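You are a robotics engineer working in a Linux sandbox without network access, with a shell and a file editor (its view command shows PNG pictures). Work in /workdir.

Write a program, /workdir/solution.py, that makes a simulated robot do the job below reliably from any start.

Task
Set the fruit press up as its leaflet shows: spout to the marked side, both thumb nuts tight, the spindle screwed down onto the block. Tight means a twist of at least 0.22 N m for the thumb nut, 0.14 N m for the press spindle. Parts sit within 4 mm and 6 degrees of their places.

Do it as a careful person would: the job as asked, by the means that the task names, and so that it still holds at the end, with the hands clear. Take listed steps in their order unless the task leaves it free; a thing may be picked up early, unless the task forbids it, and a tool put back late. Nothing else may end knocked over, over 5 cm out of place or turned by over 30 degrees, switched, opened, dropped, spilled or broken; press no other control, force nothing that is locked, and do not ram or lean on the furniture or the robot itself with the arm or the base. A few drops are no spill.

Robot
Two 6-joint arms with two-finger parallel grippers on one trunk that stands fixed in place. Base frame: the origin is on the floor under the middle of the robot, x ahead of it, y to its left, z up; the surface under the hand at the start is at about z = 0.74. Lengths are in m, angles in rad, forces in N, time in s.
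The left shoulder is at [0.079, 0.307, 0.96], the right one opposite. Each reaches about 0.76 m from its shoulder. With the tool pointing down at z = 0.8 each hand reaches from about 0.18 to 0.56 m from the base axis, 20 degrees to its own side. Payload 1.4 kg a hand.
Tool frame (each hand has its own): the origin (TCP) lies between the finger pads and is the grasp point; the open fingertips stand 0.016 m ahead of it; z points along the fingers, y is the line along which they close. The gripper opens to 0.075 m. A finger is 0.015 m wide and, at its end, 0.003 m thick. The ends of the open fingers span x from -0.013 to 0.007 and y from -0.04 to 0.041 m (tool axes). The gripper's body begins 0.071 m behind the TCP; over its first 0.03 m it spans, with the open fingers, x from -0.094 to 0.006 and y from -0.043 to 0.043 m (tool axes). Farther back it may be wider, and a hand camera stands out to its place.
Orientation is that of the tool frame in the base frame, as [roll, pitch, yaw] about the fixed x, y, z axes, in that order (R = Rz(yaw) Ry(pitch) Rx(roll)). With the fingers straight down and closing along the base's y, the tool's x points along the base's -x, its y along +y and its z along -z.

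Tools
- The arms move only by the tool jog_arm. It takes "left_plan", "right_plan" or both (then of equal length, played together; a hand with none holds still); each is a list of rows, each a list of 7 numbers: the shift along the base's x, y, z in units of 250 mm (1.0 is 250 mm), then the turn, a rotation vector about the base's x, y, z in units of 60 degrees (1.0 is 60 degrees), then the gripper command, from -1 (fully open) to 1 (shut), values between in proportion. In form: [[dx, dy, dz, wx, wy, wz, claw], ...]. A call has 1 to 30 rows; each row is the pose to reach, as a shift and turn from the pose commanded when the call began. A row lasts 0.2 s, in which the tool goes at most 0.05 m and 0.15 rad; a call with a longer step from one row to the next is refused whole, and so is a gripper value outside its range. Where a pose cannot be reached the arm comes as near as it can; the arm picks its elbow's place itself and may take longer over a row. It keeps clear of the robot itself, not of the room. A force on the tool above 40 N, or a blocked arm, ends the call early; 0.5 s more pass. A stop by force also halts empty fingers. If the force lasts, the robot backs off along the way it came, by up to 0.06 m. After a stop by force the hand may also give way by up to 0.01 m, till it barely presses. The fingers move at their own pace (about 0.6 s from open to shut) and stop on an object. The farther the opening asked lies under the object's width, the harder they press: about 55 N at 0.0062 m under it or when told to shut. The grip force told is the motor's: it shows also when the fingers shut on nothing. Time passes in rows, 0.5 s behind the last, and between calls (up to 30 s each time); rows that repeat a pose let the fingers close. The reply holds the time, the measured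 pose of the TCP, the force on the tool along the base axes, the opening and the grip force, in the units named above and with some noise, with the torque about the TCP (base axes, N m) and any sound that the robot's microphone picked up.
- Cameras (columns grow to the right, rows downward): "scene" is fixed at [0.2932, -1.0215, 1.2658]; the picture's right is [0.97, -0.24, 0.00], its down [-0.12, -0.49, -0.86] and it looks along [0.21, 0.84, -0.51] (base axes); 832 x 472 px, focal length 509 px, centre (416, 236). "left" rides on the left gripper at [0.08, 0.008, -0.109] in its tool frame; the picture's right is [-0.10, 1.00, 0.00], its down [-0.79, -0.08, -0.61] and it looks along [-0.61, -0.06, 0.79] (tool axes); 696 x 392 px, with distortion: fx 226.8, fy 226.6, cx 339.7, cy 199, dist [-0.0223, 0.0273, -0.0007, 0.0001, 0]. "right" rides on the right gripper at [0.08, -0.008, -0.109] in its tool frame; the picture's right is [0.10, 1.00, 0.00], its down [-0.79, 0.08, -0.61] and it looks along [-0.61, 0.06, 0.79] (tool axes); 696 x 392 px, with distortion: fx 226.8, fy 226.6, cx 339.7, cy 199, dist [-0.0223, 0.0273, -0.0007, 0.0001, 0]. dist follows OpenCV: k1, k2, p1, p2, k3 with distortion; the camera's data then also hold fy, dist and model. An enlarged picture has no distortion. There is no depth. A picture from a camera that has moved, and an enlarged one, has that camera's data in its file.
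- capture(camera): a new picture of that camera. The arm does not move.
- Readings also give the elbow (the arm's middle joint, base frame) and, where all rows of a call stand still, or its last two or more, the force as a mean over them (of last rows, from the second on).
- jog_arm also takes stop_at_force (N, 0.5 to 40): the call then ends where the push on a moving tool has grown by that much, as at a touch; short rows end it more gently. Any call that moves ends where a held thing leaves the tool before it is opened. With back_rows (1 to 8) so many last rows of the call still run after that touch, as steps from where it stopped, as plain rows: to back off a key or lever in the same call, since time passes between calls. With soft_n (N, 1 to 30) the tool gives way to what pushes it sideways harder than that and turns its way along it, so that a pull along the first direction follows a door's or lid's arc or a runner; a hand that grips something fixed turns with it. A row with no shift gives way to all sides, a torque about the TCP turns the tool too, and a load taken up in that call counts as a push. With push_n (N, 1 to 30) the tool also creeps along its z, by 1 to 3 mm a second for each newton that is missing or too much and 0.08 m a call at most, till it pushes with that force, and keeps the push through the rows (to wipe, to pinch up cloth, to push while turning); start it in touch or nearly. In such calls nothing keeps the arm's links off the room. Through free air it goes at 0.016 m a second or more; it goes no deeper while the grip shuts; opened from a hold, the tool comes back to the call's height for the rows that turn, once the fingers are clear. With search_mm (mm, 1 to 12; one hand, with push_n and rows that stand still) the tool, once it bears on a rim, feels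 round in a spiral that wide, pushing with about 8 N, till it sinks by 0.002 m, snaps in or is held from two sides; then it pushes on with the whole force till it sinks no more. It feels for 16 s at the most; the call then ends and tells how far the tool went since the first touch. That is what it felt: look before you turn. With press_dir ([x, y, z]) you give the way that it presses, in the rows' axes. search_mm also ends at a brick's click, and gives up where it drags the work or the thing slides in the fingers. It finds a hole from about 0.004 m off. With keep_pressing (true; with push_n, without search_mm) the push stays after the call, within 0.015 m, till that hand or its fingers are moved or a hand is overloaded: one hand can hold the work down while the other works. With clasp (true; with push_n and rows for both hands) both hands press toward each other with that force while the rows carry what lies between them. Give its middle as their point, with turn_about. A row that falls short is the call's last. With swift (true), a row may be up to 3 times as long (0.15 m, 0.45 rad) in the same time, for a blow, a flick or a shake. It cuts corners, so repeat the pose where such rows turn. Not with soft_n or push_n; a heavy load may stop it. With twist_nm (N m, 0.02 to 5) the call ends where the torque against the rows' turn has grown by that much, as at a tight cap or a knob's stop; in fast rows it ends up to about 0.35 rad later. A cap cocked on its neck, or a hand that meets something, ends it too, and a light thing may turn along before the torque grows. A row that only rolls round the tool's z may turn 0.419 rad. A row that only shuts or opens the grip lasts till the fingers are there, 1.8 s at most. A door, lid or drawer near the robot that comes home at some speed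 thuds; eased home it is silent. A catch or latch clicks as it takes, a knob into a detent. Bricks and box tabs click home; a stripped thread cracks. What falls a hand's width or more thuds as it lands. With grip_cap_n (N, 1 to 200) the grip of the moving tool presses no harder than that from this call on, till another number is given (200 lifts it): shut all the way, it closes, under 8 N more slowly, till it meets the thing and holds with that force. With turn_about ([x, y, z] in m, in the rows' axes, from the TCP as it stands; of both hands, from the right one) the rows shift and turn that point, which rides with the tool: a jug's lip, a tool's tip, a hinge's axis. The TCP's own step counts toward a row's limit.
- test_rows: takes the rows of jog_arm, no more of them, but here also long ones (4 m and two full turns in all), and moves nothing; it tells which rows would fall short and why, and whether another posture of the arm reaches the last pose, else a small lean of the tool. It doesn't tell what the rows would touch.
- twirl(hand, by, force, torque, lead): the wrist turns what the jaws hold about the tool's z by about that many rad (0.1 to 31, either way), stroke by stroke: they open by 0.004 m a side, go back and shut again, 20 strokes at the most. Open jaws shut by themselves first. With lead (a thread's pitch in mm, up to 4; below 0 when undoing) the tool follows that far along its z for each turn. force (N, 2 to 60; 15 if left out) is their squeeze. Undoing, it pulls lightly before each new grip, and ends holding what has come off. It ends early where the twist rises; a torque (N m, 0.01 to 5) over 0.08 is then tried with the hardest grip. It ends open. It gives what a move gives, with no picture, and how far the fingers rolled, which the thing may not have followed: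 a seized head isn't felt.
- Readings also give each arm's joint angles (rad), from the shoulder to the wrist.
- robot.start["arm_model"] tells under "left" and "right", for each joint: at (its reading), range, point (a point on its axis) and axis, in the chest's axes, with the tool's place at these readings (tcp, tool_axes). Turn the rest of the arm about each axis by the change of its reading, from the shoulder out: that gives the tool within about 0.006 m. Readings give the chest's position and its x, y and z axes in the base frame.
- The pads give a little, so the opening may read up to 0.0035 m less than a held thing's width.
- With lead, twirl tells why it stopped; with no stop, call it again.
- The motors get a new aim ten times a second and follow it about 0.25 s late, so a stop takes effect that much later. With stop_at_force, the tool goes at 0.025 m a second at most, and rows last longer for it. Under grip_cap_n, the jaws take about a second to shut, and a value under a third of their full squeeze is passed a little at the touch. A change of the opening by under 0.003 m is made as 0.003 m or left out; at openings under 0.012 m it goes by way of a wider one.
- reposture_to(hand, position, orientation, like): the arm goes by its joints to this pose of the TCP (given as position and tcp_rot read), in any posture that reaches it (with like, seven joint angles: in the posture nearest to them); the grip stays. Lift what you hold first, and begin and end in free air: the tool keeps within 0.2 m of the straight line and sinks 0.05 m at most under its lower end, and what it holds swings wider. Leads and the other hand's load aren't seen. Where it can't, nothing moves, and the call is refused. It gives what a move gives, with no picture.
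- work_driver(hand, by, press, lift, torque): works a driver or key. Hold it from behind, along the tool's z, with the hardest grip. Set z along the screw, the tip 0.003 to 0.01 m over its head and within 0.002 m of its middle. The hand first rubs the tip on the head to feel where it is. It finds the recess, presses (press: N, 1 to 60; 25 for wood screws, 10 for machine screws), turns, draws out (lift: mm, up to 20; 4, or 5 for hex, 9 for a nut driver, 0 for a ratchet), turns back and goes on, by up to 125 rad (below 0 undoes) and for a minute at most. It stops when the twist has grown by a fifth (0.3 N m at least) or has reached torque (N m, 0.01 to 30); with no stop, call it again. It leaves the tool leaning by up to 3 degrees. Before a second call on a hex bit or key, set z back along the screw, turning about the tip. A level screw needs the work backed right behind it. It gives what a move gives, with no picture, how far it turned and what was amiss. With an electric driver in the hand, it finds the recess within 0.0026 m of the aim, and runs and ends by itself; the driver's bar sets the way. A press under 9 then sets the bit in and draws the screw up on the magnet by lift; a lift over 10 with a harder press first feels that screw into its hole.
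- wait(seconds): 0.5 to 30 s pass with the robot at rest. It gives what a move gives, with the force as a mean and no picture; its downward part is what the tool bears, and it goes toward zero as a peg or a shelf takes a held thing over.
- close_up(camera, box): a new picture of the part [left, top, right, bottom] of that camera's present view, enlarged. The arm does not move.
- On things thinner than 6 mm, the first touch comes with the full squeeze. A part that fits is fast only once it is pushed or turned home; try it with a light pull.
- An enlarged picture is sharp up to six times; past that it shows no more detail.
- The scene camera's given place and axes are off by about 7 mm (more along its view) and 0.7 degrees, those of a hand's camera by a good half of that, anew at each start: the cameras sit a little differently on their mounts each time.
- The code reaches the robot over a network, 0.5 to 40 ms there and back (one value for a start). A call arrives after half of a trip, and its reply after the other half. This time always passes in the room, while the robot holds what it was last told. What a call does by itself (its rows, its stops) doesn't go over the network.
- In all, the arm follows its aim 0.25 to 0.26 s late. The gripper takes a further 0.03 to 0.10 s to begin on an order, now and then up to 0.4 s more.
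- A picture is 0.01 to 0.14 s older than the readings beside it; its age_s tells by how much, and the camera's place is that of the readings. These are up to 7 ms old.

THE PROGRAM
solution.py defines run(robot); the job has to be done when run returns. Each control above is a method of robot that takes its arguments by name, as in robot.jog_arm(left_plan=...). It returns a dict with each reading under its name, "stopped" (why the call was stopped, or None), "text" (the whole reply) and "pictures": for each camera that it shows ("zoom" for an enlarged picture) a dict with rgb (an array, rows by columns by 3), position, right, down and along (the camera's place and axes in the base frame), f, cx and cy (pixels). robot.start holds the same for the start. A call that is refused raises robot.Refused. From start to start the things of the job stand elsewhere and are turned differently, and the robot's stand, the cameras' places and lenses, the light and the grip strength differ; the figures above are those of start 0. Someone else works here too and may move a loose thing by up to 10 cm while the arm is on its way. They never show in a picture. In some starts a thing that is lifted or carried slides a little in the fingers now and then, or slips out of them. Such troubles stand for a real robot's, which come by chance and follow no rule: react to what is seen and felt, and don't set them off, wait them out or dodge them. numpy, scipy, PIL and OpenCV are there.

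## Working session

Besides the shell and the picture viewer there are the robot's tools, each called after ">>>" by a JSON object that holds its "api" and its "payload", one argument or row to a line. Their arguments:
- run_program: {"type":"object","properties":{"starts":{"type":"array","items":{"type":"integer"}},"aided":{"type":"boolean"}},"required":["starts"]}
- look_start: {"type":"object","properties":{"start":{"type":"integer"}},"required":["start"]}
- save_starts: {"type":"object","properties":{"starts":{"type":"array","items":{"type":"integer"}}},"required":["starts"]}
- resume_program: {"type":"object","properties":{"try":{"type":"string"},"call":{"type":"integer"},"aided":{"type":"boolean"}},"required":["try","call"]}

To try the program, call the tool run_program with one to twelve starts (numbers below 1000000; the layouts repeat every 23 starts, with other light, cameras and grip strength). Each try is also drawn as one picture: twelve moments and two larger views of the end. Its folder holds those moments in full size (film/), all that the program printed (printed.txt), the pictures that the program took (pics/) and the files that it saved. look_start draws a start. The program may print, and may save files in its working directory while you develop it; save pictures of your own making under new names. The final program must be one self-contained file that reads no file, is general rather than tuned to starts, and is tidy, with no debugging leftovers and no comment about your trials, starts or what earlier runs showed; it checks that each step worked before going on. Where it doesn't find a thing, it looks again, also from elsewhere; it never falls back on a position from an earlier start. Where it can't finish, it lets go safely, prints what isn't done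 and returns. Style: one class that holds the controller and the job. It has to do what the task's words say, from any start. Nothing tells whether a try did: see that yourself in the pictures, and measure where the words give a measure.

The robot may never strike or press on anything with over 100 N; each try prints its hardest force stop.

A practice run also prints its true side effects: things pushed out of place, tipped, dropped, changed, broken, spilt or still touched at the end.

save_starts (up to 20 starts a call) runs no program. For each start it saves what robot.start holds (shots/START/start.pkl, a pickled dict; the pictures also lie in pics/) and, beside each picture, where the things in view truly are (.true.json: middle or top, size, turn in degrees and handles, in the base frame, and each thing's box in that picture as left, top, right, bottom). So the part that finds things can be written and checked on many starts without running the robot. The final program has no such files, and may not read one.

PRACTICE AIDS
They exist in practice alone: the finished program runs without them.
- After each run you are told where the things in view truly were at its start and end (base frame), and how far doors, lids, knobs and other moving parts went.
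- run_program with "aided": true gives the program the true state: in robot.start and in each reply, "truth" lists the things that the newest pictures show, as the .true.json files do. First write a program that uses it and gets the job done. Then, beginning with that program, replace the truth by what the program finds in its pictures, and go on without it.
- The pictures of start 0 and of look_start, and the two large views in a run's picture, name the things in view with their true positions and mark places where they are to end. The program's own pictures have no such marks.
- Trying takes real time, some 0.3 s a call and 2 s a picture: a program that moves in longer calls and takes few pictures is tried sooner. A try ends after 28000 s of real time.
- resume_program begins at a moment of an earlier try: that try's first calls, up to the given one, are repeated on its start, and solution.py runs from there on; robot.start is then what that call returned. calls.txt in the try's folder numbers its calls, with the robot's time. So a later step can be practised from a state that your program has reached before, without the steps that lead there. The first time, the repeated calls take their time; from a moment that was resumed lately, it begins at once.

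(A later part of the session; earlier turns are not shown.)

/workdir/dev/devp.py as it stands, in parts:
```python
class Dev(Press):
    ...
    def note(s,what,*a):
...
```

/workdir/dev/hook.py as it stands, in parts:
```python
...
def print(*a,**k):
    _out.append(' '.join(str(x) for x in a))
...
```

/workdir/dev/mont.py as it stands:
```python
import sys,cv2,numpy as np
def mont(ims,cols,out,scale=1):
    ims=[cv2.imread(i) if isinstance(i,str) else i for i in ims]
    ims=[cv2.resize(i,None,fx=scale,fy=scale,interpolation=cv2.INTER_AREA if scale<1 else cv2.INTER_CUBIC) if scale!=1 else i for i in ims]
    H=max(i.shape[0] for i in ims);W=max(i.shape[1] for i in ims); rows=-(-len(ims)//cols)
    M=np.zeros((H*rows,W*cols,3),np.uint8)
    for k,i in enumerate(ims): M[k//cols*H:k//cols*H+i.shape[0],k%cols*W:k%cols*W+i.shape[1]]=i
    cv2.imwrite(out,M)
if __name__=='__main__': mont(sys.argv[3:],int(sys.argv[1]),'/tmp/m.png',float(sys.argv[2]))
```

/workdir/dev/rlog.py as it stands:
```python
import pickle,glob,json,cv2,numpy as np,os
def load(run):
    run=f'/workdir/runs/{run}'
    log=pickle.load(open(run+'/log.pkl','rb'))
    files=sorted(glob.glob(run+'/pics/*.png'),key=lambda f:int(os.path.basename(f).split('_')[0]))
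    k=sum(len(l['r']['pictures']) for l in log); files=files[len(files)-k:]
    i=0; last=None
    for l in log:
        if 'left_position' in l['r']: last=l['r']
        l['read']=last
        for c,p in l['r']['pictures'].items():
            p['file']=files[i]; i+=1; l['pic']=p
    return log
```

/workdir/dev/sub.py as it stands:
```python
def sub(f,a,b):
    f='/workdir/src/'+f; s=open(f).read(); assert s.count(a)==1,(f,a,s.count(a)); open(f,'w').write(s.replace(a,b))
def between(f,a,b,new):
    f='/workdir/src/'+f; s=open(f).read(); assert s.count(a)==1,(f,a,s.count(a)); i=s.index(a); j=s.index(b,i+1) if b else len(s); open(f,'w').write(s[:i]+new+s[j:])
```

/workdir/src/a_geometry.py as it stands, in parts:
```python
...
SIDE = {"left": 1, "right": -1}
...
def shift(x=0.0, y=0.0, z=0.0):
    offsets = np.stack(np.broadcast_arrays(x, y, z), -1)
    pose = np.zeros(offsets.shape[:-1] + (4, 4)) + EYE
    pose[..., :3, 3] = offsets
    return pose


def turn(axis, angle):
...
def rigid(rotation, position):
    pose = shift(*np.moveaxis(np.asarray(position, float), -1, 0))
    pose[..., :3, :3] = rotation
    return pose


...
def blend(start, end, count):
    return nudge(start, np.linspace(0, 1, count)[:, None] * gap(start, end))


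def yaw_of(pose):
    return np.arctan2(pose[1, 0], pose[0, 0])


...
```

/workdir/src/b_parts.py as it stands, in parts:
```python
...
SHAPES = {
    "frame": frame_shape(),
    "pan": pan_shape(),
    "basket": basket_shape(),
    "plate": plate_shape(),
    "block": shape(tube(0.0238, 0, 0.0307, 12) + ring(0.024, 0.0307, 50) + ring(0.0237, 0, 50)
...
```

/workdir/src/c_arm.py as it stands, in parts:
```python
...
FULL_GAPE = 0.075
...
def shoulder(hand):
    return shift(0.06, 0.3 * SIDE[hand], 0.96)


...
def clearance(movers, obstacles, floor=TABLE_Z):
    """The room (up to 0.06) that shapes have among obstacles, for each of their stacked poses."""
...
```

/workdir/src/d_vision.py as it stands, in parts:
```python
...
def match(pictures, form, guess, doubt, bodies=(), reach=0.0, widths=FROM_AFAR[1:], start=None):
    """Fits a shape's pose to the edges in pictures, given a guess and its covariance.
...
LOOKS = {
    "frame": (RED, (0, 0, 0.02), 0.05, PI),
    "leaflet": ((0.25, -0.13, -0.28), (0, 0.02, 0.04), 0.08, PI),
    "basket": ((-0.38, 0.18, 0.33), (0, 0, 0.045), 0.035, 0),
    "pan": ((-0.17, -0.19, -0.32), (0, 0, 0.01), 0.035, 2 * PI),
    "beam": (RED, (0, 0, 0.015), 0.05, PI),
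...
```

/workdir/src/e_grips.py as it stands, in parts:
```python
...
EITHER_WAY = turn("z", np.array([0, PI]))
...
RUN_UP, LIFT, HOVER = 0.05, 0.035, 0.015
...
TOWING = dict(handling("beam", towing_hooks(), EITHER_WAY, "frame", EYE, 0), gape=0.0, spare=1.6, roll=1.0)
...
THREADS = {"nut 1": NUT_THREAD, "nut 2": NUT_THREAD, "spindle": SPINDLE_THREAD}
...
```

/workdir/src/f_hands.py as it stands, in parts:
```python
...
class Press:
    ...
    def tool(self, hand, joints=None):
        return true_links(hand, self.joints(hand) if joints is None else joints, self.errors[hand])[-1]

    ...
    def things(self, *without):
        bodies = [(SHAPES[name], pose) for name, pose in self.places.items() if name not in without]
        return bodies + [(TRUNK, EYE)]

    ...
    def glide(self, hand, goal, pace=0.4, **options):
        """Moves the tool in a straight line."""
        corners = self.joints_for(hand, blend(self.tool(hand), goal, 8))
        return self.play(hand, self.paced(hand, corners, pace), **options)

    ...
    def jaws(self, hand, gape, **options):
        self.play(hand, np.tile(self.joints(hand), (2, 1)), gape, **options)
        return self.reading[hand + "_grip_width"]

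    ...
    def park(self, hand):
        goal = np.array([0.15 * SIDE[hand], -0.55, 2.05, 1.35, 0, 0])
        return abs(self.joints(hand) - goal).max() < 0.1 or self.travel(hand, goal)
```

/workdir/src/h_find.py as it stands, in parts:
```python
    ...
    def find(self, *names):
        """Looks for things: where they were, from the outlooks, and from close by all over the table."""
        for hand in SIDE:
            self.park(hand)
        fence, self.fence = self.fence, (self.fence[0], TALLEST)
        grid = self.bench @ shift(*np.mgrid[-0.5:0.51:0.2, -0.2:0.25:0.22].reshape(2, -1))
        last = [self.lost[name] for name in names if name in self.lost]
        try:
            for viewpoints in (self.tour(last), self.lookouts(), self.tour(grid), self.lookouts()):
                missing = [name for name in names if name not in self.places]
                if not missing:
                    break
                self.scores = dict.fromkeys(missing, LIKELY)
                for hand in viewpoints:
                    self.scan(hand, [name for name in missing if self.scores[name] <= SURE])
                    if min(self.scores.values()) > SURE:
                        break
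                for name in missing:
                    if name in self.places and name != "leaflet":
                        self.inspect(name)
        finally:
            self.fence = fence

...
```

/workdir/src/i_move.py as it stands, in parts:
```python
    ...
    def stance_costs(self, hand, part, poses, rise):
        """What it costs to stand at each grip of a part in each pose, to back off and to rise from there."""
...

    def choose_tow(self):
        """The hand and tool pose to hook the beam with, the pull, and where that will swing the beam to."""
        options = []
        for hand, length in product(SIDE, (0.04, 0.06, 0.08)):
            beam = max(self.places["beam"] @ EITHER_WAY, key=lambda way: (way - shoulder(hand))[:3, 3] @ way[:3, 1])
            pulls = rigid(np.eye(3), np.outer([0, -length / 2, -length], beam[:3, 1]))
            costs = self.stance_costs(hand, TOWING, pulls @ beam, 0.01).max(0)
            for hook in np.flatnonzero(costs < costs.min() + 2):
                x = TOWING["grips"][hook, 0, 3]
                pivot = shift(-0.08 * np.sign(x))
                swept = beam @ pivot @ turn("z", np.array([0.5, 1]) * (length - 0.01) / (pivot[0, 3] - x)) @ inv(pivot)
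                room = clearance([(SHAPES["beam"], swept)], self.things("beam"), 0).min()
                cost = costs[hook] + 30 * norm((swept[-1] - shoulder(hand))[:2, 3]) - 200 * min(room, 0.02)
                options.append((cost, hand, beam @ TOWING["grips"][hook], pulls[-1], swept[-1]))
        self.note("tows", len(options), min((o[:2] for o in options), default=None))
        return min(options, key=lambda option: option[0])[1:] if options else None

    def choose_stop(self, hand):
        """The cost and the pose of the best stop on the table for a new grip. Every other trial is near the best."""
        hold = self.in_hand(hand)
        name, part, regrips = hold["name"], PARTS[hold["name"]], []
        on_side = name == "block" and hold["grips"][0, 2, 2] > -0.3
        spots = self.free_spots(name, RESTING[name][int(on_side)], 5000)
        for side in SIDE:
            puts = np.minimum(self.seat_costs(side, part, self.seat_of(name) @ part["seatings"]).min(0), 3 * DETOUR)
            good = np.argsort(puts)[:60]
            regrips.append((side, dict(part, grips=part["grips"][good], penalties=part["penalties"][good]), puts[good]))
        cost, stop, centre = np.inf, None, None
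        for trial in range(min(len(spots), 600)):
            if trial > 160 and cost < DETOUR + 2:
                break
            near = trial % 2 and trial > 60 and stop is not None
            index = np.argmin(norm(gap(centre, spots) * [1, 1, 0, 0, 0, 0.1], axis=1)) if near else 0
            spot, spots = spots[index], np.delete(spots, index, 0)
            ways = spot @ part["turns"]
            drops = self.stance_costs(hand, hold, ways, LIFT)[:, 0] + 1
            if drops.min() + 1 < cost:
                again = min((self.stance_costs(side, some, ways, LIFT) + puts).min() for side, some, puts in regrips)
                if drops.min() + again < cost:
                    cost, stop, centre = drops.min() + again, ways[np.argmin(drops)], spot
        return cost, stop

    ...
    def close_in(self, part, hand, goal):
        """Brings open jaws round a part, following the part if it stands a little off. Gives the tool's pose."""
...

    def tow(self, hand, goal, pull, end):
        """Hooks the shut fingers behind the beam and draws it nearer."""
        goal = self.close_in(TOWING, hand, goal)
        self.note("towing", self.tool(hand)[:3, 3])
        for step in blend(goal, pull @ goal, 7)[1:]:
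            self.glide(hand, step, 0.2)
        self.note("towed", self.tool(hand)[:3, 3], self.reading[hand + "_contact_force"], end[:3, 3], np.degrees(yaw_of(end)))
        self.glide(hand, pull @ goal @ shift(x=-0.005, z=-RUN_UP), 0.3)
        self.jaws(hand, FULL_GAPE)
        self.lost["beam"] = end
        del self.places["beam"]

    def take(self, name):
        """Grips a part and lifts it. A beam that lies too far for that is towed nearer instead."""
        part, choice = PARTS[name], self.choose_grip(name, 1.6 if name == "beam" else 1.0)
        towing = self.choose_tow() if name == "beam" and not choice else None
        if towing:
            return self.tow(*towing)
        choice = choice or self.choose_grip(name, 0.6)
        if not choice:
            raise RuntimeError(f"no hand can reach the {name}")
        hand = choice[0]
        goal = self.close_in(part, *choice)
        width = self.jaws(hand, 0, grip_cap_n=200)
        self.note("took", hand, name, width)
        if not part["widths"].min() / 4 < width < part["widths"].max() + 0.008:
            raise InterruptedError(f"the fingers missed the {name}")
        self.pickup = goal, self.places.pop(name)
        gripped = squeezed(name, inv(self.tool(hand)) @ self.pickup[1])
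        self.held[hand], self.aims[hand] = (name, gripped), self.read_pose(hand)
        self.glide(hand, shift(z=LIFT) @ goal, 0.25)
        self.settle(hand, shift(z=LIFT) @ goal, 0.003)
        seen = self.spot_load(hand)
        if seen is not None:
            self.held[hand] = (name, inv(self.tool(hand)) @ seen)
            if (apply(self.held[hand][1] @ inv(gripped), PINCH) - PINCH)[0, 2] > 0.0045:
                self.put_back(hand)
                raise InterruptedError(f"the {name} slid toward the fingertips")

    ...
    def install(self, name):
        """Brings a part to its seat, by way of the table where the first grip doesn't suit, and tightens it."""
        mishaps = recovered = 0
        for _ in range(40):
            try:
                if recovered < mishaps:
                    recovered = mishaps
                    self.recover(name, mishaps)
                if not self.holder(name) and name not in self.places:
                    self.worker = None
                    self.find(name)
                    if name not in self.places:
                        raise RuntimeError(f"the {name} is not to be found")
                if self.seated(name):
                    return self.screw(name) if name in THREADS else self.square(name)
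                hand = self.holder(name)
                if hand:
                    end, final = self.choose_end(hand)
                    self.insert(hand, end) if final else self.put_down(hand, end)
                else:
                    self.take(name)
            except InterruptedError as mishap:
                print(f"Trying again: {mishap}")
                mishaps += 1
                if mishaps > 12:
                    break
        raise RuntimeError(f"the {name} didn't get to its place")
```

```bash
cd /workdir; cat src/c_arm.py; cd dev; python - <<'P'
import pickle,numpy as np
L=pickle.load(open('../runs/038_start95/log.pkl','rb'))
for l in L:
    if l['name']=='jog_arm' and (502<=l['n']<=521 or 560<=l['n']<=574):
        r=l['r']; h='left' if 'left_plan' in l['args'] else 'right'
        if h=='right': print(l['n'],r[h+'_joint angles'],r[h+'_contact_force'],(r['stopped'] or '')[:20])
P
```

```text
# The arm. Joints: base, shoulder, elbow, wrist pitch, wrist swing, roll.

LINKS = (("z", (0.02, 0, 0)), ("y", (0, 0, 0.264)), ("y", (-0.06, 0, 0.245)),
         ("y", (0, 0, 0.074)), ("x", (0, 0, 0)), ("z", (0.044, 0, 0.1663)))
STRAIGHT = np.arctan2(0.06, 0.245)
LOWEST = np.array([-2.5, -1.536, STRAIGHT, -1.536, -1.45, -2.059])
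HIGHEST = np.array([2.5, 2.059, 3.054, 1.536, 1.45, 2.059])
# An arm's errors: six zero errors, six sags, the shift and turn of its stand, the turn of its camera.
USUAL_ERRORS = np.array([0] * 6 + [0, 0.03, -0.02, 0.09, 0.07, 0] + [0, 0, 0, 0, -0.015, 0] + [0] * 3)
ERROR_SPREAD = np.array([0.003, 0.015, 0.02, 0.07, 0.04, 0.05, 0.001, 0.015, 0.03, 0.05, 0.07, 0.001,
                         0.015, 0.007, 0.007, 0.006, 0.009, 0.007, 0.007, 0.007, 0.007])
FULL_GAPE = 0.075
PINCH = np.array([-0.001, 0, 0.009])


def finger(side):
    tip = [(0.006, 0, 0.016), (-0.004, 0, 0.016), (0.006, 0.0035, 0.016), (-0.004, 0.003, 0.016)]
    knee = [(0.007, 0, -0.0145), (-0.034, 0, -0.0145), (0.007, 0.0074, -0.0145), (-0.034, 0.007, -0.0145)]
    root = [(0.007, 0.003, -0.066), (0.007, 0.027, -0.066), (0.007, 0.022, -0.05), (-0.094, 0, -0.066),
            (-0.094, 0.018, -0.066), (-0.094, 0, -0.046), (-0.094, 0.018, -0.046), (-0.045, 0.027, -0.066)]
    return shape(hull(np.multiply(tip + knee, [1, side, 1])) + hull(np.multiply(knee + root, [1, side, 1])))


def fingertips():
    """The outlines of the open fingers as the hand's camera sees them."""
    strokes = [((0.006, 0.0035, 0.015), (0.007, 0.00735, -0.0145), 20),
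               ((0.007, 0.00735, -0.0145), (0.007, 0.0133, -0.03), 12),
               ((-0.0025, 0, 0.015), (-0.0209, 0, -0.005), 16),
               ((0.006, 0.0007, 0.016), (0.006, 0.0023, 0.016), 4)]
    return shape([edge for side in (-1, 1) for start, end, count in strokes
                  for edge in line(start, end, count, np.diag([1, side, 1, 1]) @ shift(y=FULL_GAPE / 2))])


FINGERS = {side: finger(side) for side in (-1, 1)}
FINGERTIPS = fingertips()
ARM_SHAPES = {
    1: shape(tube(0.038, 0.06, 0.29)),
    2: shape(tube(0.035, 0.02, 0.27, place=shift(x=-0.06)) + tube(0.038, -0.03, 0.28, place=turn("y", -STRAIGHT))),
    3: shape(tube(0.036, -0.04, 0.06) + tube(0.038, -0.115, -0.02, place=shift(z=0.07) @ ACROSS)),
    6: shape(box((-0.094, -0.043, -0.086), (0.006, 0.043, -0.06)) + tube(0.03, -0.2, -0.075, place=shift(x=-0.044))
             + tube(0.018, -0.125, -0.075, place=shift(x=-0.086))
             + tube(0.008, -0.02, 0.065, place=shift(z=-0.116) @ ACROSS), pad=0.004),
}
CAMERA_SHAPE = shape(box((-0.015, -0.014, -0.026), (0.015, 0.014, 0.001)), pad=0.004)
GRIPPER, BARE_ARM, LOAD = slice(3, 6), slice(0, 7), slice(7, None)
TRUNK = shape(box((-0.08, -0.46, 0.8), (0.183, 0.46, 0.868)) + tube(0.035, 0.8, 1.6, place=shift(x=-0.02)))
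WALL = shape(box((-3, 0, -3), (3, 3, 3)))


def jaw_bodies(tool, gape):
    return [(form, tool @ shift(y=side * gape / 2)) for side, form in FINGERS.items()]


def camera_mount(hand):
    return turn("z", 0.0976 * SIDE[hand]) @ shift(x=0.0805, z=-0.109) @ turn("y", -0.6588) @ turn("z", PI / 2)


def shoulder(hand):
    return shift(0.06, 0.3 * SIDE[hand], 0.96)


def links(hand, joints):
    """The frames of the six joints and of the tool."""
    pose, frames = shoulder(hand), []
    for index, (axis, reach) in enumerate(LINKS):
        frames.append(pose @ turn(axis, joints[..., index]))
        pose = frames[-1] @ shift(*reach)
    return frames + [pose]


def solve(hand, tool):
    """The joint angles for a tool pose; the elbow comes out straight where it is out of reach."""
    wrist = apply(tool, -np.array(LINKS[5][1]))[..., 0, :] - shoulder(hand)[:3, 3]
    base = np.arctan2(wrist[..., 1], wrist[..., 0])
    axes = turn("z", -base) @ tool
    pitch = np.arctan2(axes[..., 0, 2], axes[..., 2, 2]) % (2 * PI)
    out = np.hypot(wrist[..., 0], wrist[..., 1]) - 0.02 - 0.074 * np.sin(pitch)
    up = wrist[..., 2] - 0.074 * np.cos(pitch)
    upper, fore = 0.264, np.hypot(0.06, 0.245)
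    bend = np.arccos(np.clip((out ** 2 + up ** 2 - upper ** 2 - fore ** 2) / (2 * upper * fore), -1, 1))
    lift = np.arctan2(out, up) - np.arctan2(fore * np.sin(bend), upper + fore * np.cos(bend))
    elbow = bend + STRAIGHT
    return np.stack([base, lift, elbow, pitch - lift - elbow, -np.arcsin(np.clip(axes[..., 1, 2], -1, 1)),
                     np.arctan2(axes[..., 1, 0], axes[..., 1, 1])], -1)


def slack(joints):
    """How far an arm is from its joints' ends and from being stretched, where it can't be steered."""
    return np.minimum(np.minimum(joints - LOWEST, HIGHEST - joints).min(-1), 0.45 * (joints[..., 2] - STRAIGHT) ** 2)


def levers(frames):
    """The lever of the hand's weight about each joint."""
    weight = apply(frames[5], (0, 0, 0.04))[..., 0, :]
    return np.stack([-np.cross(frame[..., :3, "xyz".index(axis)], weight - frame[..., :3, 3])[..., 2]
                     for frame, (axis, _) in zip(frames, LINKS)], -1)


def pinch(point, heading, tilt):
    """The tool pose that pinches a point, jaws level, the fingers tilted toward the heading."""
    return shift(*point) @ turn("z", heading) @ turn("y", PI - np.asarray(tilt)) @ shift(*-PINCH)


def sagged(hand, joints, errors):
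    """By how much the joints stand off their readings: zero errors, and sag under the hand's weight."""
    return errors[:6] + errors[6:12] * levers(links(hand, joints))


def stand(hand, errors):
    return nudge(shoulder(hand), errors[12:18]) @ inv(shoulder(hand))


def true_links(hand, joints, errors):
    """The frames of the joints and of the tool where they truly are at these readings."""
    return stand(hand, errors) @ np.array(links(hand, joints + sagged(hand, joints, errors)))


def clearance(movers, obstacles, floor=TABLE_Z):
    """The room (up to 0.06) that shapes have among obstacles, for each of their stacked poses."""
    points = np.concatenate([apply(poses, form["balls"][:, :3]) for form, poses in movers], -2)
    radii = np.concatenate([form["balls"][:, 3] for form, _ in movers])
    room = np.minimum(points[..., 2] - floor, 0.06 + radii)
    squares = np.einsum("...i,...i", points, points)
    for form, pose in obstacles:
        middle = apply(pose, form["middle"])[0]
        near = squares - 2 * points @ middle + middle @ middle < (form["radius"] + 0.06 + radii) ** 2
        if near.any():
            room[near] = np.minimum(room[near], distance(form, apply(inv(pose), points[near])))
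    return (room - radii).min(-1)


def lazy_path(lengths, passable):
    """The shortest way from node 0 to node 1 whose edges are all passable, or None."""
    checked = set()
    while True:
        total, previous = dijkstra(csr_matrix(lengths), indices=1, return_predecessors=True)
        if np.isinf(total[0]):
            return None
        path = [0]
        while path[-1] != 1:
            path.append(previous[path[-1]])
        fresh = [edge for edge in zip(path, path[1:]) if edge not in checked]
        barred = [edge for edge in fresh if not passable(*edge)]
        if not barred:
            return path
        checked.update(fresh)
        for a, b in barred:
            lengths[a, b] = lengths[b, a] = 0
502 [0.518, 0.351, 0.0, 1.175, 1.089, 1.204, -0.503] [-0.1, -0.3, -5.1] 
503 [0.585, 0.3, 0.0, 1.229, 1.091, 1.26, -0.497] [4.6, 2.3, -1.3] 
504 [0.588, 0.298, 0.0, 1.251, 1.063, 1.269, -0.487] [1.4, 0.6, -2.2] 
505 [0.559, 0.892, 0.0, 0.503, 1.222, 1.054, -0.922] [-6.7, -4.1, -4.0] 
506 [0.565, 0.934, 0.0, 0.482, 1.211, 1.075, -0.92] [-23.3, -13.8, -9.9] stopped in row 8 (ri
508 [0.564, 0.97, 0.0, 0.489, 1.248, 1.075, -0.918] [-6.6, -2.6, -3.8] stopped in row 1 (ri
510 [0.562, 0.906, 0.0, 0.565, 1.264, 1.093, -0.923] [3.5, 1.9, -2.1] 
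517 [0.553, 0.955, 0.0, 0.485, 1.257, 1.059, -0.932] [-7.5, -4.0, -7.4] 
518 [0.552, 0.981, 0.0, 0.492, 1.255, 1.059, -0.925] [-13.0, -6.6, -11.1] 
519 [0.553, 1.025, 0.0, 0.511, 1.26, 1.072, -0.93] [5.8, 4.1, -0.7] stopped in row 4 (ri
521 [0.586, 0.848, 0.0, 0.648, 1.279, 1.114, -0.88] [3.8, 2.6, -2.9] 
560 [0.604, 0.934, 0.0, 0.546, 1.115, 0.974, -0.838] [3.7, 1.7, -1.9] 
561 [0.606, 0.92, 0.0, 0.586, 1.098, 0.974, -0.836] [10.5, 5.7, -0.5] 
568 [0.602, 0.974, 0.0, 0.506, 1.117, 0.969, -0.827] [-7.3, -4.3, -6.8] 
569 [0.602, 0.99, 0.0, 0.485, 1.124, 0.969, -0.826] [1.2, 0.6, -3.8] 
570 [0.602, 0.984, 0.0, 0.499, 1.133, 0.958, -0.829] [6.1, 4.0, 3.1] stopped in row 1 (ri
572 [0.606, 0.986, 0.0, 0.51, 1.148, 0.97, -0.831] [0.6, -0.5, -2.7] 
573 [0.606, 0.981, 0.0, 0.511, 1.147, 0.977, -0.834] [6.8, 5.1, 3.3] stopped in row 4 (ri
```

```bash
cd /workdir/dev; python - <<'P'
import pickle,numpy as np,glob
rows=[]
for f in sorted(glob.glob('../runs/03[0-8]_start*/log.pkl')):
    try: L=pickle.load(open(f,'rb'))
    except Exception as e: continue
    for l in L:
        if l['name']=='jog_arm' and 'r' in l and l['r']:
            r=l['r']; h='left' if 'left_plan' in l['args'] else 'right'
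            j=r.get(h+'_joint angles')
            if j is None: continue
            rows.append((j[3],np.linalg.norm(r[h+'_contact_force']),'40 N' in (r['stopped'] or ''),f.split('/')[2],l['n'],r[h+'_grip_width']))
e=np.array([r[0] for r in rows]); F=np.array([r[1] for r in rows]); S=np.array([r[2] for r in rows])
for a,b in zip([0,.4,.45,.48,.5,.52,.55,.58,.62,.66,.7,.8,1],[.4,.45,.48,.5,.52,.55,.58,.62,.66,.7,.8,1,4]):
    m=(e>=a)&(e<b)
    if m.sum(): print(a,b,m.sum(),'stops',S[m].sum(),'F50,95,max',np.round(np.percentile(F[m],[50,95,100]),1), len({r[3] for r,k in zip(rows,m) if k}))
print([(r[3],r[4],r[0]) for r in rows if r[2]])
P
```

```text
0 0.4 7 stops 0 F50,95,max [4.7 6.2 6.4] 4
0.4 0.45 9 stops 0 F50,95,max [ 8.1 10.5 10.8] 3
0.45 0.48 15 stops 0 F50,95,max [ 7.  11.7 12.1] 3
0.48 0.5 23 stops 3 F50,95,max [ 8.  17.7 28.8] 5
0.5 0.52 18 stops 3 F50,95,max [ 9.3 13.8 20.1] 6
0.52 0.55 32 stops 0 F50,95,max [ 6.7 11.5 13.6] 6
0.55 0.58 20 stops 0 F50,95,max [ 6.6 12.3 12.4] 6
0.58 0.62 29 stops 0 F50,95,max [ 7.4 12.5 13.7] 8
0.62 0.66 25 stops 0 F50,95,max [ 5.6 11.3 14.7] 9
0.66 0.7 43 stops 0 F50,95,max [ 6.3 12.9 13.8] 17
0.7 0.8 216 stops 0 F50,95,max [ 4.8 11.9 15. ] 37
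0.8 1 876 stops 0 F50,95,max [ 4.2 10.5 14.5] 39
1 4 22913 stops 0 F50,95,max [ 2.4  7.2 13.2] 42
[('035_start81', 462, 0.506), ('038_start95', 506, 0.482), ('038_start95', 508, 0.489), ('038_start95', 519, 0.511), ('038_start95', 570, 0.499), ('038_start95', 573, 0.511)]
```

```bash
cd /workdir/dev; cat t11.py; cat lib.py | head -80; cat sub.py; cat k5.py; cat mksnap.py; cat e16.py
```

```text
from lib import *
import types
T=json.load(open('truth.json'))
only=os.environ.get('ONLY','').split(',')
for st in map(int,sys.argv[1:]):
    start=pickle.load(open(f'../shots/{st}/start.pkl','rb')); P=Press(types.SimpleNamespace(start=start)); P.errors={h:USUAL_ERRORS for h in SIDE}
    P.places=true_places(T[str(st)]); P.places.setdefault('frame',shift(.495,-.25,.74)@turn('z',-PI/2)); P.bench=P.places['frame']; P.fence=(.5,-1); out=[]; t=time.time(); cost=[]
    for y in np.arange(.21,.4,.01):
        Lf=P.places['frame']@shift(.05,y,0)
        if clearance([(SHAPES[n],p) for n,p in P.places.items()],[(SHAPES['leaflet'],Lf)],0)>.015: break
    P.places['leaflet']=Lf; out.append(f'y{y:.2f}')
    P.note=lambda w,n,b: cost.append(b[0] if b else 0)
    for n in PARTS:
        if n not in P.places or (only[0] and n not in only): P.places[n]=P.seat_of(n); continue
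        o=n+':'
        for k in range(5):
            try:
                c=P.choose_grip(n,1.6 if n=='beam' else 1.0); tw=P.choose_tow() if n=='beam' and c is None else None
                if c is None and not tw: c=P.choose_grip(n,.6); o+='LAX'
                if tw:
                    h,Tl,pull,end=tw; o+=f"TOW{h[0]}{cost[-1]:.1f}x{(inv(P.places[n])@Tl)[0,3]:.2f}t{np.degrees(np.arccos(-Tl[2,2])):.0f}p{norm(pull[:3,3]):.2f} "; P.places[n]=end; continue
                if c is None: raise RuntimeError
                h,Tl=c
            except RuntimeError as e: o+='FAIL'; P.places[n]=P.seat_of(n); break
            o+=f'{h[0]}{cost[-1]:.1f}/{np.degrees(np.arccos(-Tl[2,2])):.0f} '
            P.held[h]=(n,squeezed(n,inv(Tl)@P.places.pop(n)))
            try: b,final=P.choose_end(h); o+=f'({cost[-1]:.1f}) '
            except RuntimeError as e: o+='FAIL2'; final=True
            P.held[h]=None; P.places[n]=b
            if final and n in THREADS:
                try: w=P.sweep(n); o+=f'S{w[0][0]}{np.degrees(w[1]):.0f}/{np.degrees(w[3]):.0f}/{cost[-1]:.1f} '
                except RuntimeError: o+='FAILS'
            if final: break
        out.append(o)
    print(st,' '.join(out),round(time.time()-t),flush=True)
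import glob,sys,os,pickle,json,time
import numpy as np
np.set_printoptions(precision=4,suppress=True,linewidth=170)
def source(upto='z'):
    return '\n\n'.join(open(f).read().rstrip('\n')+'\n' for f in sorted(glob.glob('/workdir/src/*.py')) if os.path.basename(f)[0]<=upto)
exec(compile(source(),'sol','exec'))
from rlog import load
from mont import mont
def readpose(r,h): return rigid(Rotation.from_euler('xyz',r[h+'_tcp_rot']).as_matrix(), r[h+'_position'])
CAM0={h:rigid(np.array([[-0.0974*s,-0.787,-0.6092],[0.9953,-0.077*s,-0.0597*s],[0,-0.6122,0.7907]]),(0.0801,0.0079*s,-0.109)) for h,s in SIDE.items()}
for h in CAM0: CAM0[h][:3,:3]=Rotation.from_matrix(CAM0[h][:3,:3]).as_matrix()
def loadpic(l):
    p=dict(l['pic']); p['rgb']=cv2.imread(p['file'])[...,::-1].copy()
    if 'dist' in p:
        K=np.array([[p['f'],0,p['cx']-.5],[0,p['fy'],p['cy']-.5],[0,0,1]]); K2=K.copy(); K2[1,1]=p['f']; p['rgb']=cv2.undistort(p['rgb'],K,np.array(p['dist'],float),None,K2)
    p['tensors']={}; p['features']=features(p['rgb']); p['hand']=l['args']['camera']; p['read']=l['read']; p['centre']=np.array([p['cx'],p['cy']])-.5
    p['pose']=rigid(np.array([p['right'],p['down'],p['along']],float).T,p['position'])
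    if p['hand']!='scene': p['pose']=readpose(l['read'],p['hand'])@CAM0[p['hand']]
    return p
def draw(pic,items,bodies=(),k=2,crop=True,r=16):
    im=cv2.resize(np.ascontiguousarray(pic['rgb'][...,::-1]),None,fx=k,fy=k,interpolation=cv2.INTER_CUBIC); allp=[]
    for j,(form,pose) in enumerate(items):
        _,uv,_=outline(pic,form,pose,list(bodies)+[it for i,it in enumerate(items) if i!=j]); uv=(uv+.5)*k-.5; allp.append(uv)
        for p in uv: cv2.circle(im,(int(p[0]*16),int(p[1]*16)),r,[(255,255,0),(0,255,0),(255,0,255)][j%3],-1,cv2.LINE_AA,4)
    allp=np.vstack(allp)
    if crop and len(allp):
        a=np.maximum(allp.min(0)-25,0).astype(int); b=(allp.max(0)+25).astype(int); im=im[a[1]:b[1],a[0]:b[0]]
    return im
def truepose(t):
    c=np.array(t['centre'],float); Y=turn('z',np.radians(t['yaw']))
    if t['name']=='press spindle': return shift(*c)@Y@turn('x',np.radians(t['tilt']))@shift(z=-.048)
    c[2]=t['foot_top_z'][0]
    return shift(*c)@Y@shift(y=.016*(t['name']=='juice pan'))
def bundle(pics,Ms,make,par,free,rounds=4,L=4,bodies=lambda i:(),sig=1.0):
    for it in range(rounds):
        sh=make(par); A=np.zeros((len(free),)*2); b=np.zeros(len(free)); sc=[]
        shs=[make({**par,k:par[k]+1e-5}) for k in free]
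        for i,pic in enumerate(pics):
            Ms[i],_,s=match([pic],sh,Ms[i],spread(.01,.01,.1,.1),bodies(i),widths=(L,3,2)); sc.append(s); M=Ms[i]
            eye=pic['pose'][:3,3]; e=apply(inv(M),eye)[0]
            q,uv,nrm=outline(pic,sh,M,bodies(i)); allq=apply(M,contours(sh,e)[0])
            idx=[np.argmin(norm(allq-x,axis=1)) for x in q]
            Jp=np.array([((project(pic,apply(M,contours(s2,e)[0][idx]))-uv)*nrm).sum(1)/1e-5 for s2 in shs]).T
            pos,st=crossings(pic,uv,nrm,L+2)
            local=apply(inv(pic['pose']),q)
            g=(np.c_[nrm,-(nrm*local[:,:2]).sum(1)/local[:,2]]*pic['f']/local[:,2:])@pic['pose'][:3,:3].T; J=np.c_[g,np.cross(q-M[:3,3],g)]
            w=st*np.exp(-.5*(pos/sig)**2); w=w/(w.sum(1)+.15)[:,None]; W=w.sum(1); y=(w*pos).sum(1)
            Hi=inv(J.T@(J*W[:,None])+np.eye(6)*1); B=Jp.T@(J*W[:,None])
            A+=Jp.T@(Jp*W[:,None])-B@Hi@B.T; b+=Jp.T@y-B@Hi@J.T@y
        d=np.linalg.solve(A+np.eye(len(free))/.001**2,b)*1.3
        for k,v in zip(free,d): par[k]+=v
    print({k:round(float(v)*1000,2) for k,v in par.items()},np.round(sc,2))
    return par
def spypic(l):
    p=dict(l['pic']); p['rgb']=cv2.imread(p['file'])[...,::-1].copy(); p['tensors']={}; p['features']=features(p['rgb']); p['hand']=h=l['args']['camera']
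    p['centre']=np.array([p['cx'],p['cy']])-.5; p['x']=x=l['extra']; p['tag']=l['tag']; p['n']=l['n']; p['truth']=l['r'].get('truth')
    p['q']=solve(h,readpose(x['reading'],h)); e=x['errors'][h]
    p['tool']=true_links(h,p['q'],e)[-1] if len(e)>15 else links(h,p['q']+sagged(h,p['q'],e))[-1]; p['pose']=p['tool']@nudge(EYE,np.r_[0,0,0,e[-3:]])@x['mounts'][h]
    return p
exec(open('/workdir/dev/hook.py').read().split('_print=print')[0])
import types
def restore(run,n=None):
    L=load(run); st=int(run.split('start')[1])
    l=[l for l in L if l['extra'] and (n is None or l['n']<=n)][-1]; x=l['extra']
    start=dict(x['reading']); start['pictures']={h:dict(json.load(open(f'/workdir/runs/{run}/pics/000_{h}.json')),rgb=np.zeros((392,696,3))) for h in SIDE}
    P=Press(types.SimpleNamespace(start=start)); P.places=dict(x['places']); P.errors=dict(x['errors']); P.mounts=dict(x['mounts']); P.held=dict(x['held'])
    P.gape={h:start[h+'_grip_width'] for h in SIDE}
    return P,L
def sub(f,a,b):
    f='/workdir/src/'+f; s=open(f).read(); assert s.count(a)==1,(f,a,s.count(a)); open(f,'w').write(s.replace(a,b))
def between(f,a,b,new):
    f='/workdir/src/'+f; s=open(f).read(); assert s.count(a)==1,(f,a,s.count(a)); i=s.index(a); j=s.index(b,i+1) if b else len(s); open(f,'w').write(s[:i]+new+s[j:])
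from lib import *
ims=[]
for a in sys.argv[1:]:
    run,n=a.split(':'); L=load(run)
    l=[l for l in L if l['n']==int(n)][0]; p=spypic(l); nm,g,po,sc=l['fit']
    im=draw(p,[(SHAPES[nm],po)],k=2,crop=True,r=20); ims.append(im)
h=min(i.shape[0] for i in ims); im=np.hstack([cv2.resize(i,(int(i.shape[1]*h/i.shape[0]),h)) for i in ims]); cv2.imwrite('/tmp/k3.png',im); print(im.shape)
from lib import *
run,n=sys.argv[1],int(sys.argv[2]); P,L=restore(run,n)
assert [l for l in L if l['n']==n][0]['name']=='close_up'
l=[l for l in L if l['n']==n][0]
pl=dict(P.places)
if l.get('fit') and l['tag']=='look' and l['fit'][3]>.5: pl[l['fit'][0]]=l['fit'][2]
rd=l['extra']['reading']
d=dict(places=pl,errors=P.errors,mounts=P.mounts,held=P.held,gape=P.gape,bench=pl['frame'],fence=(.5,-1),n=n,reading=rd,
  lenses={h:{k:(v if k!='rgb' else np.zeros(v.shape[:2]+(0,))) for k,v in p.items()} for h,p in P.lenses.items()})
pickle.dump(d,open('/tmp/snap.pkl','wb')); print(list(pl))
def run(robot):
    p=Dev(robot); note=p.note
    def n2(w,*a):
        note(w,*a)
        if w in('towing','towed'): print('TRUE',[(t['centre'],t['yaw'],t['tilt']) for t in p.spy.truth if t['name']=='cross beam'])
    p.note=n2
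    try:
        p.install('beam'); print('DONE')
    except Exception: print(traceback.format_exc())
    finally:
        for l in _out:
            if any(k in l for k in('TRUE','tow','plan','Trying','text','stopped','Trace','DONE','took','seated')): _print(l[:200] if l[:5]!='Trace' else l[-400:])
        p.withdraw(); p.done(1)
```

```bash
cd /workdir/dev; cat > t20.py <<'P'
from lib import *
import re
for f in sorted(glob.glob('../runs/03[4-9]_start*/dev.txt')+glob.glob('../runs/04*_start*/dev.txt')):
    txt=open(f).read().split('\n'); run=f.split('/')[2]
    idx=[int(re.match(r'\[(\d+)',l).group(1)) for l in txt if '] towing' in l]
    if not idx: continue
    L=load(run)
    for n0 in idx:
        def beam(l):
            t=[t for t in (l['r'].get('truth') or []) if t['name']=='cross beam']
            return t and (np.array(t[0]['centre'][:2]),t[0]['yaw'])
        tw=[l for l in txt if '] towed' in l and int(re.match(r'\[(\d+)',l).group(1))>n0]
        if not tw: continue
        n1=int(re.match(r'\[(\d+)',tw[0]).group(1))
        pre=[beam(l) for l in L if l['n']<=n0 and beam(l)][-1]
        print(run,n0,tw[0][:150])
        seq=[(l['n'],beam(l)) for l in L if n0<l['n']<=n1+14 and beam(l)]
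        print('   from',pre[0],round(pre[1]),' '.join(f"{n}:{np.round((b[0]-pre[0])*1000).astype(int).tolist()}/{b[1]-pre[1]:.0f}" for n,b in seq if n in(n1,n1+1,n1+2) or n==seq[-1][0]))
P
python t20.py
```

```text
035_start81 424 [425 503s] towed [ 0.6871 -0.0934  0.7695] [9.5, -0.2, -1.4] [ 0.647  -0.0515  0.7391] -102.4077
   from [ 0.673 -0.059] 97 425:[-5, 0]/-4 426:[-8, 0]/-6 427:[-8, 0]/-6 439:[-8, 0]/-6
035_start81 445 [446 538s] towed [ 0.6776 -0.121   0.7645] [1.3, -0.6, -0.9] [ 0.6443 -0.0536  0.7396] -105.336
   from [ 0.665 -0.059] 91 446:[-7, 0]/-5 447:[-14, 1]/-11 448:[-14, 1]/-11 460:[-14, 1]/-11
037_start58 422 [428 483s] towed [ 0.6239 -0.0617  0.764 ] [3.7, 0.6, 3.1] [ 0.6168 -0.148   0.7385] -72.9974
   from [ 0.632 -0.149] 97 428:[-8, -2]/7 429:[-21, -4]/21 430:[-21, -4]/22 442:[-21, -4]/22
037_start63 442 [448 444s] towed [ 0.6624 -0.3254  0.7671] [3.8, 0.0, 2.4] [ 0.6342 -0.3885  0.7403] -87.5673
   from [ 0.648 -0.385] -99 448:[-10, 1]/7 449:[-31, 2]/24 450:[-31, 2]/24 462:[-31, 2]/24
037_start70 521 [527 603s] towed [ 0.6227 -0.2805  0.7682] [2.6, 0.8, 5.2] [ 0.6097 -0.2269  0.7393] -117.4385
   from [ 0.659 -0.235] -84 527:[-39, -1]/-23 528:[-82, -3]/-46 529:[-81, 0]/-51 541:[-82, 0]/-52
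037_start81 408 [414 449s] towed [ 0.6235 -0.0612  0.7627] [2.6, 1.0, 3.4] [ 0.618  -0.1506  0.7383] -73.1871
   from [ 0.632 -0.149] 97 414:[-9, -2]/8 415:[-23, -4]/21 416:[-23, -4]/21 428:[-23, -4]/21
037_start84 497 [503 540s] towed [ 0.6257 -0.4354  0.7684] [2.2, 0.9, 4.2] [ 0.6118 -0.4872  0.7395] -60.0486
   from [ 0.657 -0.474] -92 503:[-32, -3]/20 504:[-78, 4]/40 505:[-83, -16]/45 517:[-92, -18]/51
037_start86 415 [421 442s] towed [ 0.6623 -0.3244  0.7681] [4.4, -0.9, 2.2] [ 0.6333 -0.3858  0.7405] -87.562
   from [ 0.648 -0.385] -99 421:[-9, 1]/7 422:[-29, 1]/23 423:[-29, 1]/23 435:[-30, 1]/24
037_start93 505 [511 552s] towed [ 0.6252 -0.2791  0.7673] [5.1, -0.1, 4.9] [ 0.6111 -0.227   0.7384] -117.4856
   from [ 0.659 -0.235] -84 511:[-38, 1]/-22 512:[-82, -3]/-45 513:[-81, 0]/-50 525:[-81, 0]/-52
038_start102 596 [602 745s] towed [ 0.5645 -0.4204  0.766 ] [5.3, -2.8, 3.3] [ 0.5353 -0.4665  0.7398] -79.4613
   from [ 0.582 -0.466] -112 602:[-36, 13]/20 603:[-83, 26]/41 604:[-91, 5]/44 616:[-102, 4]/50
038_start105 477 [483 513s] towed [ 0.589  -0.5707  0.7688] [4.2, 0.5, 5.0] [ 0.5725 -0.5205  0.7393] -121.6829
   from [ 0.618 -0.533] -87 483:[-34, -1]/-20 484:[-74, 15]/-45 485:[-73, 21]/-45 497:[-82, 40]/-49
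038_start116 414 [420 488s] towed [ 0.6569 -0.1756  0.7656] [3.8, 0.6, 2.7] [ 0.6412 -0.2395  0.7397] -71.7738
   from [ 0.659 -0.235] -84 420:[-10, -2]/7 421:[-24, -8]/18 422:[-24, -8]/18 434:[-24, -8]/18
038_start116 435 [441 524s] towed [ 0.6259 -0.3173  0.7687] [3.9, 1.0, 4.3] [ 0.5947 -0.2528  0.74  ] -94.4254
   from [ 0.635 -0.243] -66 441:[-27, -11]/-23 442:[-62, -15]/-49 443:[-62, -12]/-51 455:[-63, -11]/-54
038_start119 432 [438 467s] towed [ 0.6078 -0.3744  0.7661] [2.8, -0.7, 5.1] [ 0.5742 -0.4195  0.7393] -81.9642
   from [ 0.621 -0.428] 65 438:[-32, 15]/21 439:[-82, 31]/43 440:[-91, 15]/46 452:[-96, 14]/48
038_start63 434 [440 453s] towed [ 0.6637 -0.3257  0.7663] [2.7, 0.0, 2.9] [ 0.6332 -0.389   0.74  ] -87.7839
   from [ 0.648 -0.385] -99 440:[-9, 1]/7 441:[-33, 2]/25 442:[-33, 2]/25 454:[-34, 2]/25
038_start92 459 [465 556s] towed [ 0.5681 -0.324   0.7663] [4.3, 0.4, 6.1] [ 0.5592 -0.3968  0.7382] -66.1197
   from [ 0.598 -0.392] 86 465:[-27, 1]/22 466:[-61, -3]/41 467:[-62, -6]/41 479:[-64, -7]/42
```

```bash
cd /workdir/dev; python - <<'P'
from sub import *
between('i_move.py','    def choose_tow(self):','    def choose_stop(','''    def choose_tow(self):
        """The hand and tool pose to hook the beam with, the pull, and where that will swing the beam to."""
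        options = []
        for hand, length in product(SIDE, (0.045, 0.06, 0.075, 0.09)):
            beam = max(self.places["beam"] @ EITHER_WAY, key=lambda way: (way - shoulder(hand))[:3, 3] @ way[:3, 1])
            pulls = rigid(np.eye(3), np.outer([0, -length / 2, -length], beam[:3, 1]))
            costs = self.stance_costs(hand, TOWING, pulls @ beam, RUN_UP).max(0)
            for hook in np.flatnonzero(costs < costs.min() + 2):
                x = TOWING["grips"][hook, 0, 3]
                pivot, drawn = shift(-0.08 * np.sign(x)), length + np.array([-length / 2, 0, -0.018])
                swept = beam @ pivot @ turn("z", drawn / (pivot[0, 3] - x)) @ inv(pivot)
                room = clearance([(SHAPES["beam"], swept)], self.things("beam"), 0).min()
                cost = costs[hook] + 30 * norm((swept[-1] - shoulder(hand))[:2, 3]) - 200 * min(room, 0.02)
                options.append((cost, hand, beam @ TOWING["grips"][hook], pulls[-1], swept[-1]))
        self.note("tows", len(options), min((o[:2] for o in options), default=None))
        return min(options, key=lambda option: option[0])[1:] if options else None

''')
between('i_move.py','    def tow(self, hand, goal, pull, end):','    def take(','''    def tow(self, hand, goal, pull, end):
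        """Hooks the shut fingers behind the beam and draws it nearer. It and its neighbours are to be found anew."""
        goal = self.close_in(TOWING, hand, goal)
        self.note("towing", self.tool(hand)[:3, 3])
        for step in blend(goal, pull @ goal, 7)[1:]:
            self.glide(hand, step, 0.2)
        self.note("towed", self.tool(hand)[:3, 3], self.reading[hand + "_contact_force"], end[:3, 3], np.degrees(yaw_of(end)))
        self.places["beam"] = end
        for height in (0.02, RUN_UP, RUN_UP + 0.02):
            self.glide(hand, shift(z=height) @ pull @ goal, 0.25)
        self.jaws(hand, FULL_GAPE)
        self.park(hand)
        for name in ("beam", "rest", *THREADS):
            if name in self.places and clearance([(SHAPES[name], self.places[name])], [(SHAPES["beam"], end)], 0) < 0.02:
                self.lost[name] = self.places.pop(name)

''')
sub('i_move.py','''                    self.find(name)
''','''                    self.find(*(each for each in LOOKS if each == name or each in self.lost))
''')
sub('h_find.py','''        last = [self.lost[name] for name in names if name in self.lost]''','''        last = [self.lost[name] for name in names if name in self.lost and name not in self.places]''')
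P
sed -i 's/o+=f"TOW{h\[0\]}{cost\[-1\]:.1f}x/o+=f"TOW{h[0]}room{clearance([(SHAPES[n],end)],P.things(n),0):.3f}x/' t11.py
(OMP_NUM_THREADS=1 ONLY=beam python t11.py 0 1 2 3 4 5 6 7 8 9 > /tmp/a.txt 2>&1 &  OMP_NUM_THREADS=1 ONLY=beam python t11.py 10 11 12 13 14 15 16 17 18 19 > /tmp/b.txt 2>&1; wait); cat /tmp/a.txt /tmp/b.txt
```

```text
0 y0.21 beam:TOWrroom0.027x0.07t30p0.07 r3.0/10 (1.5)  5
1 y0.21 beam:TOWrroom0.012x-0.08t50p0.04 TOWrroom0.028x0.04t40p0.06 TOWrroom0.018x0.09t50p0.04 r2.7/50 (0.9)  13
2 y0.21 beam:r2.3/50 (1.0)  1
3 y0.21 beam:r2.7/45 (1.5)  1
4 y0.21 beam:TOWrroom0.040x0.04t50p0.09 r2.4/50 (0.9)  3
5 y0.22 beam:l2.1/45 (0.8)  1
6 y0.32 beam:r5.6/10 (4.1) r2.2/20 (1.3)  11
7 y0.21 beam:r2.2/20 (1.2)  1
8 y0.21 beam:r3.5/20 (1.9)  1
9 y0.21 beam:r2.3/45 (1.1)  1
10 y0.21 beam:TOWrroom0.059x-0.04t50p0.09 r2.3/40 (1.1)  3
11 y0.21 beam:l2.5/50 (1.0)  1
12 y0.21 beam:TOWrroom0.018x0.09t50p0.04 TOWrroom-0.003x-0.09t50p0.09 r4.6/30 (1.6)  11
13 y0.21 beam:TOWrroom0.060x0.04t50p0.09 TOWrroom0.038x-0.04t50p0.09 r2.3/45 (1.0)  4
14 y0.22 beam:r2.7/20 (1.5)  1
15 y0.21 beam:TOWrroom0.045x-0.07t50p0.09 r2.3/50 (0.9)  2
16 y0.21 beam:r2.3/50 (1.0)  1
17 y0.21 beam:TOWrroom0.024x-0.09t50p0.05 TOWrroom0.015x-0.09t50p0.04 TOWrroom-0.001x-0.07t50p0.09 r3.3/50 (2.0)  4
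18 y0.21 beam:r2.4/40 (1.1)  1
19 y0.21 beam:r4.9/30 (5.3) l3.2/30 (1.8)  8
```

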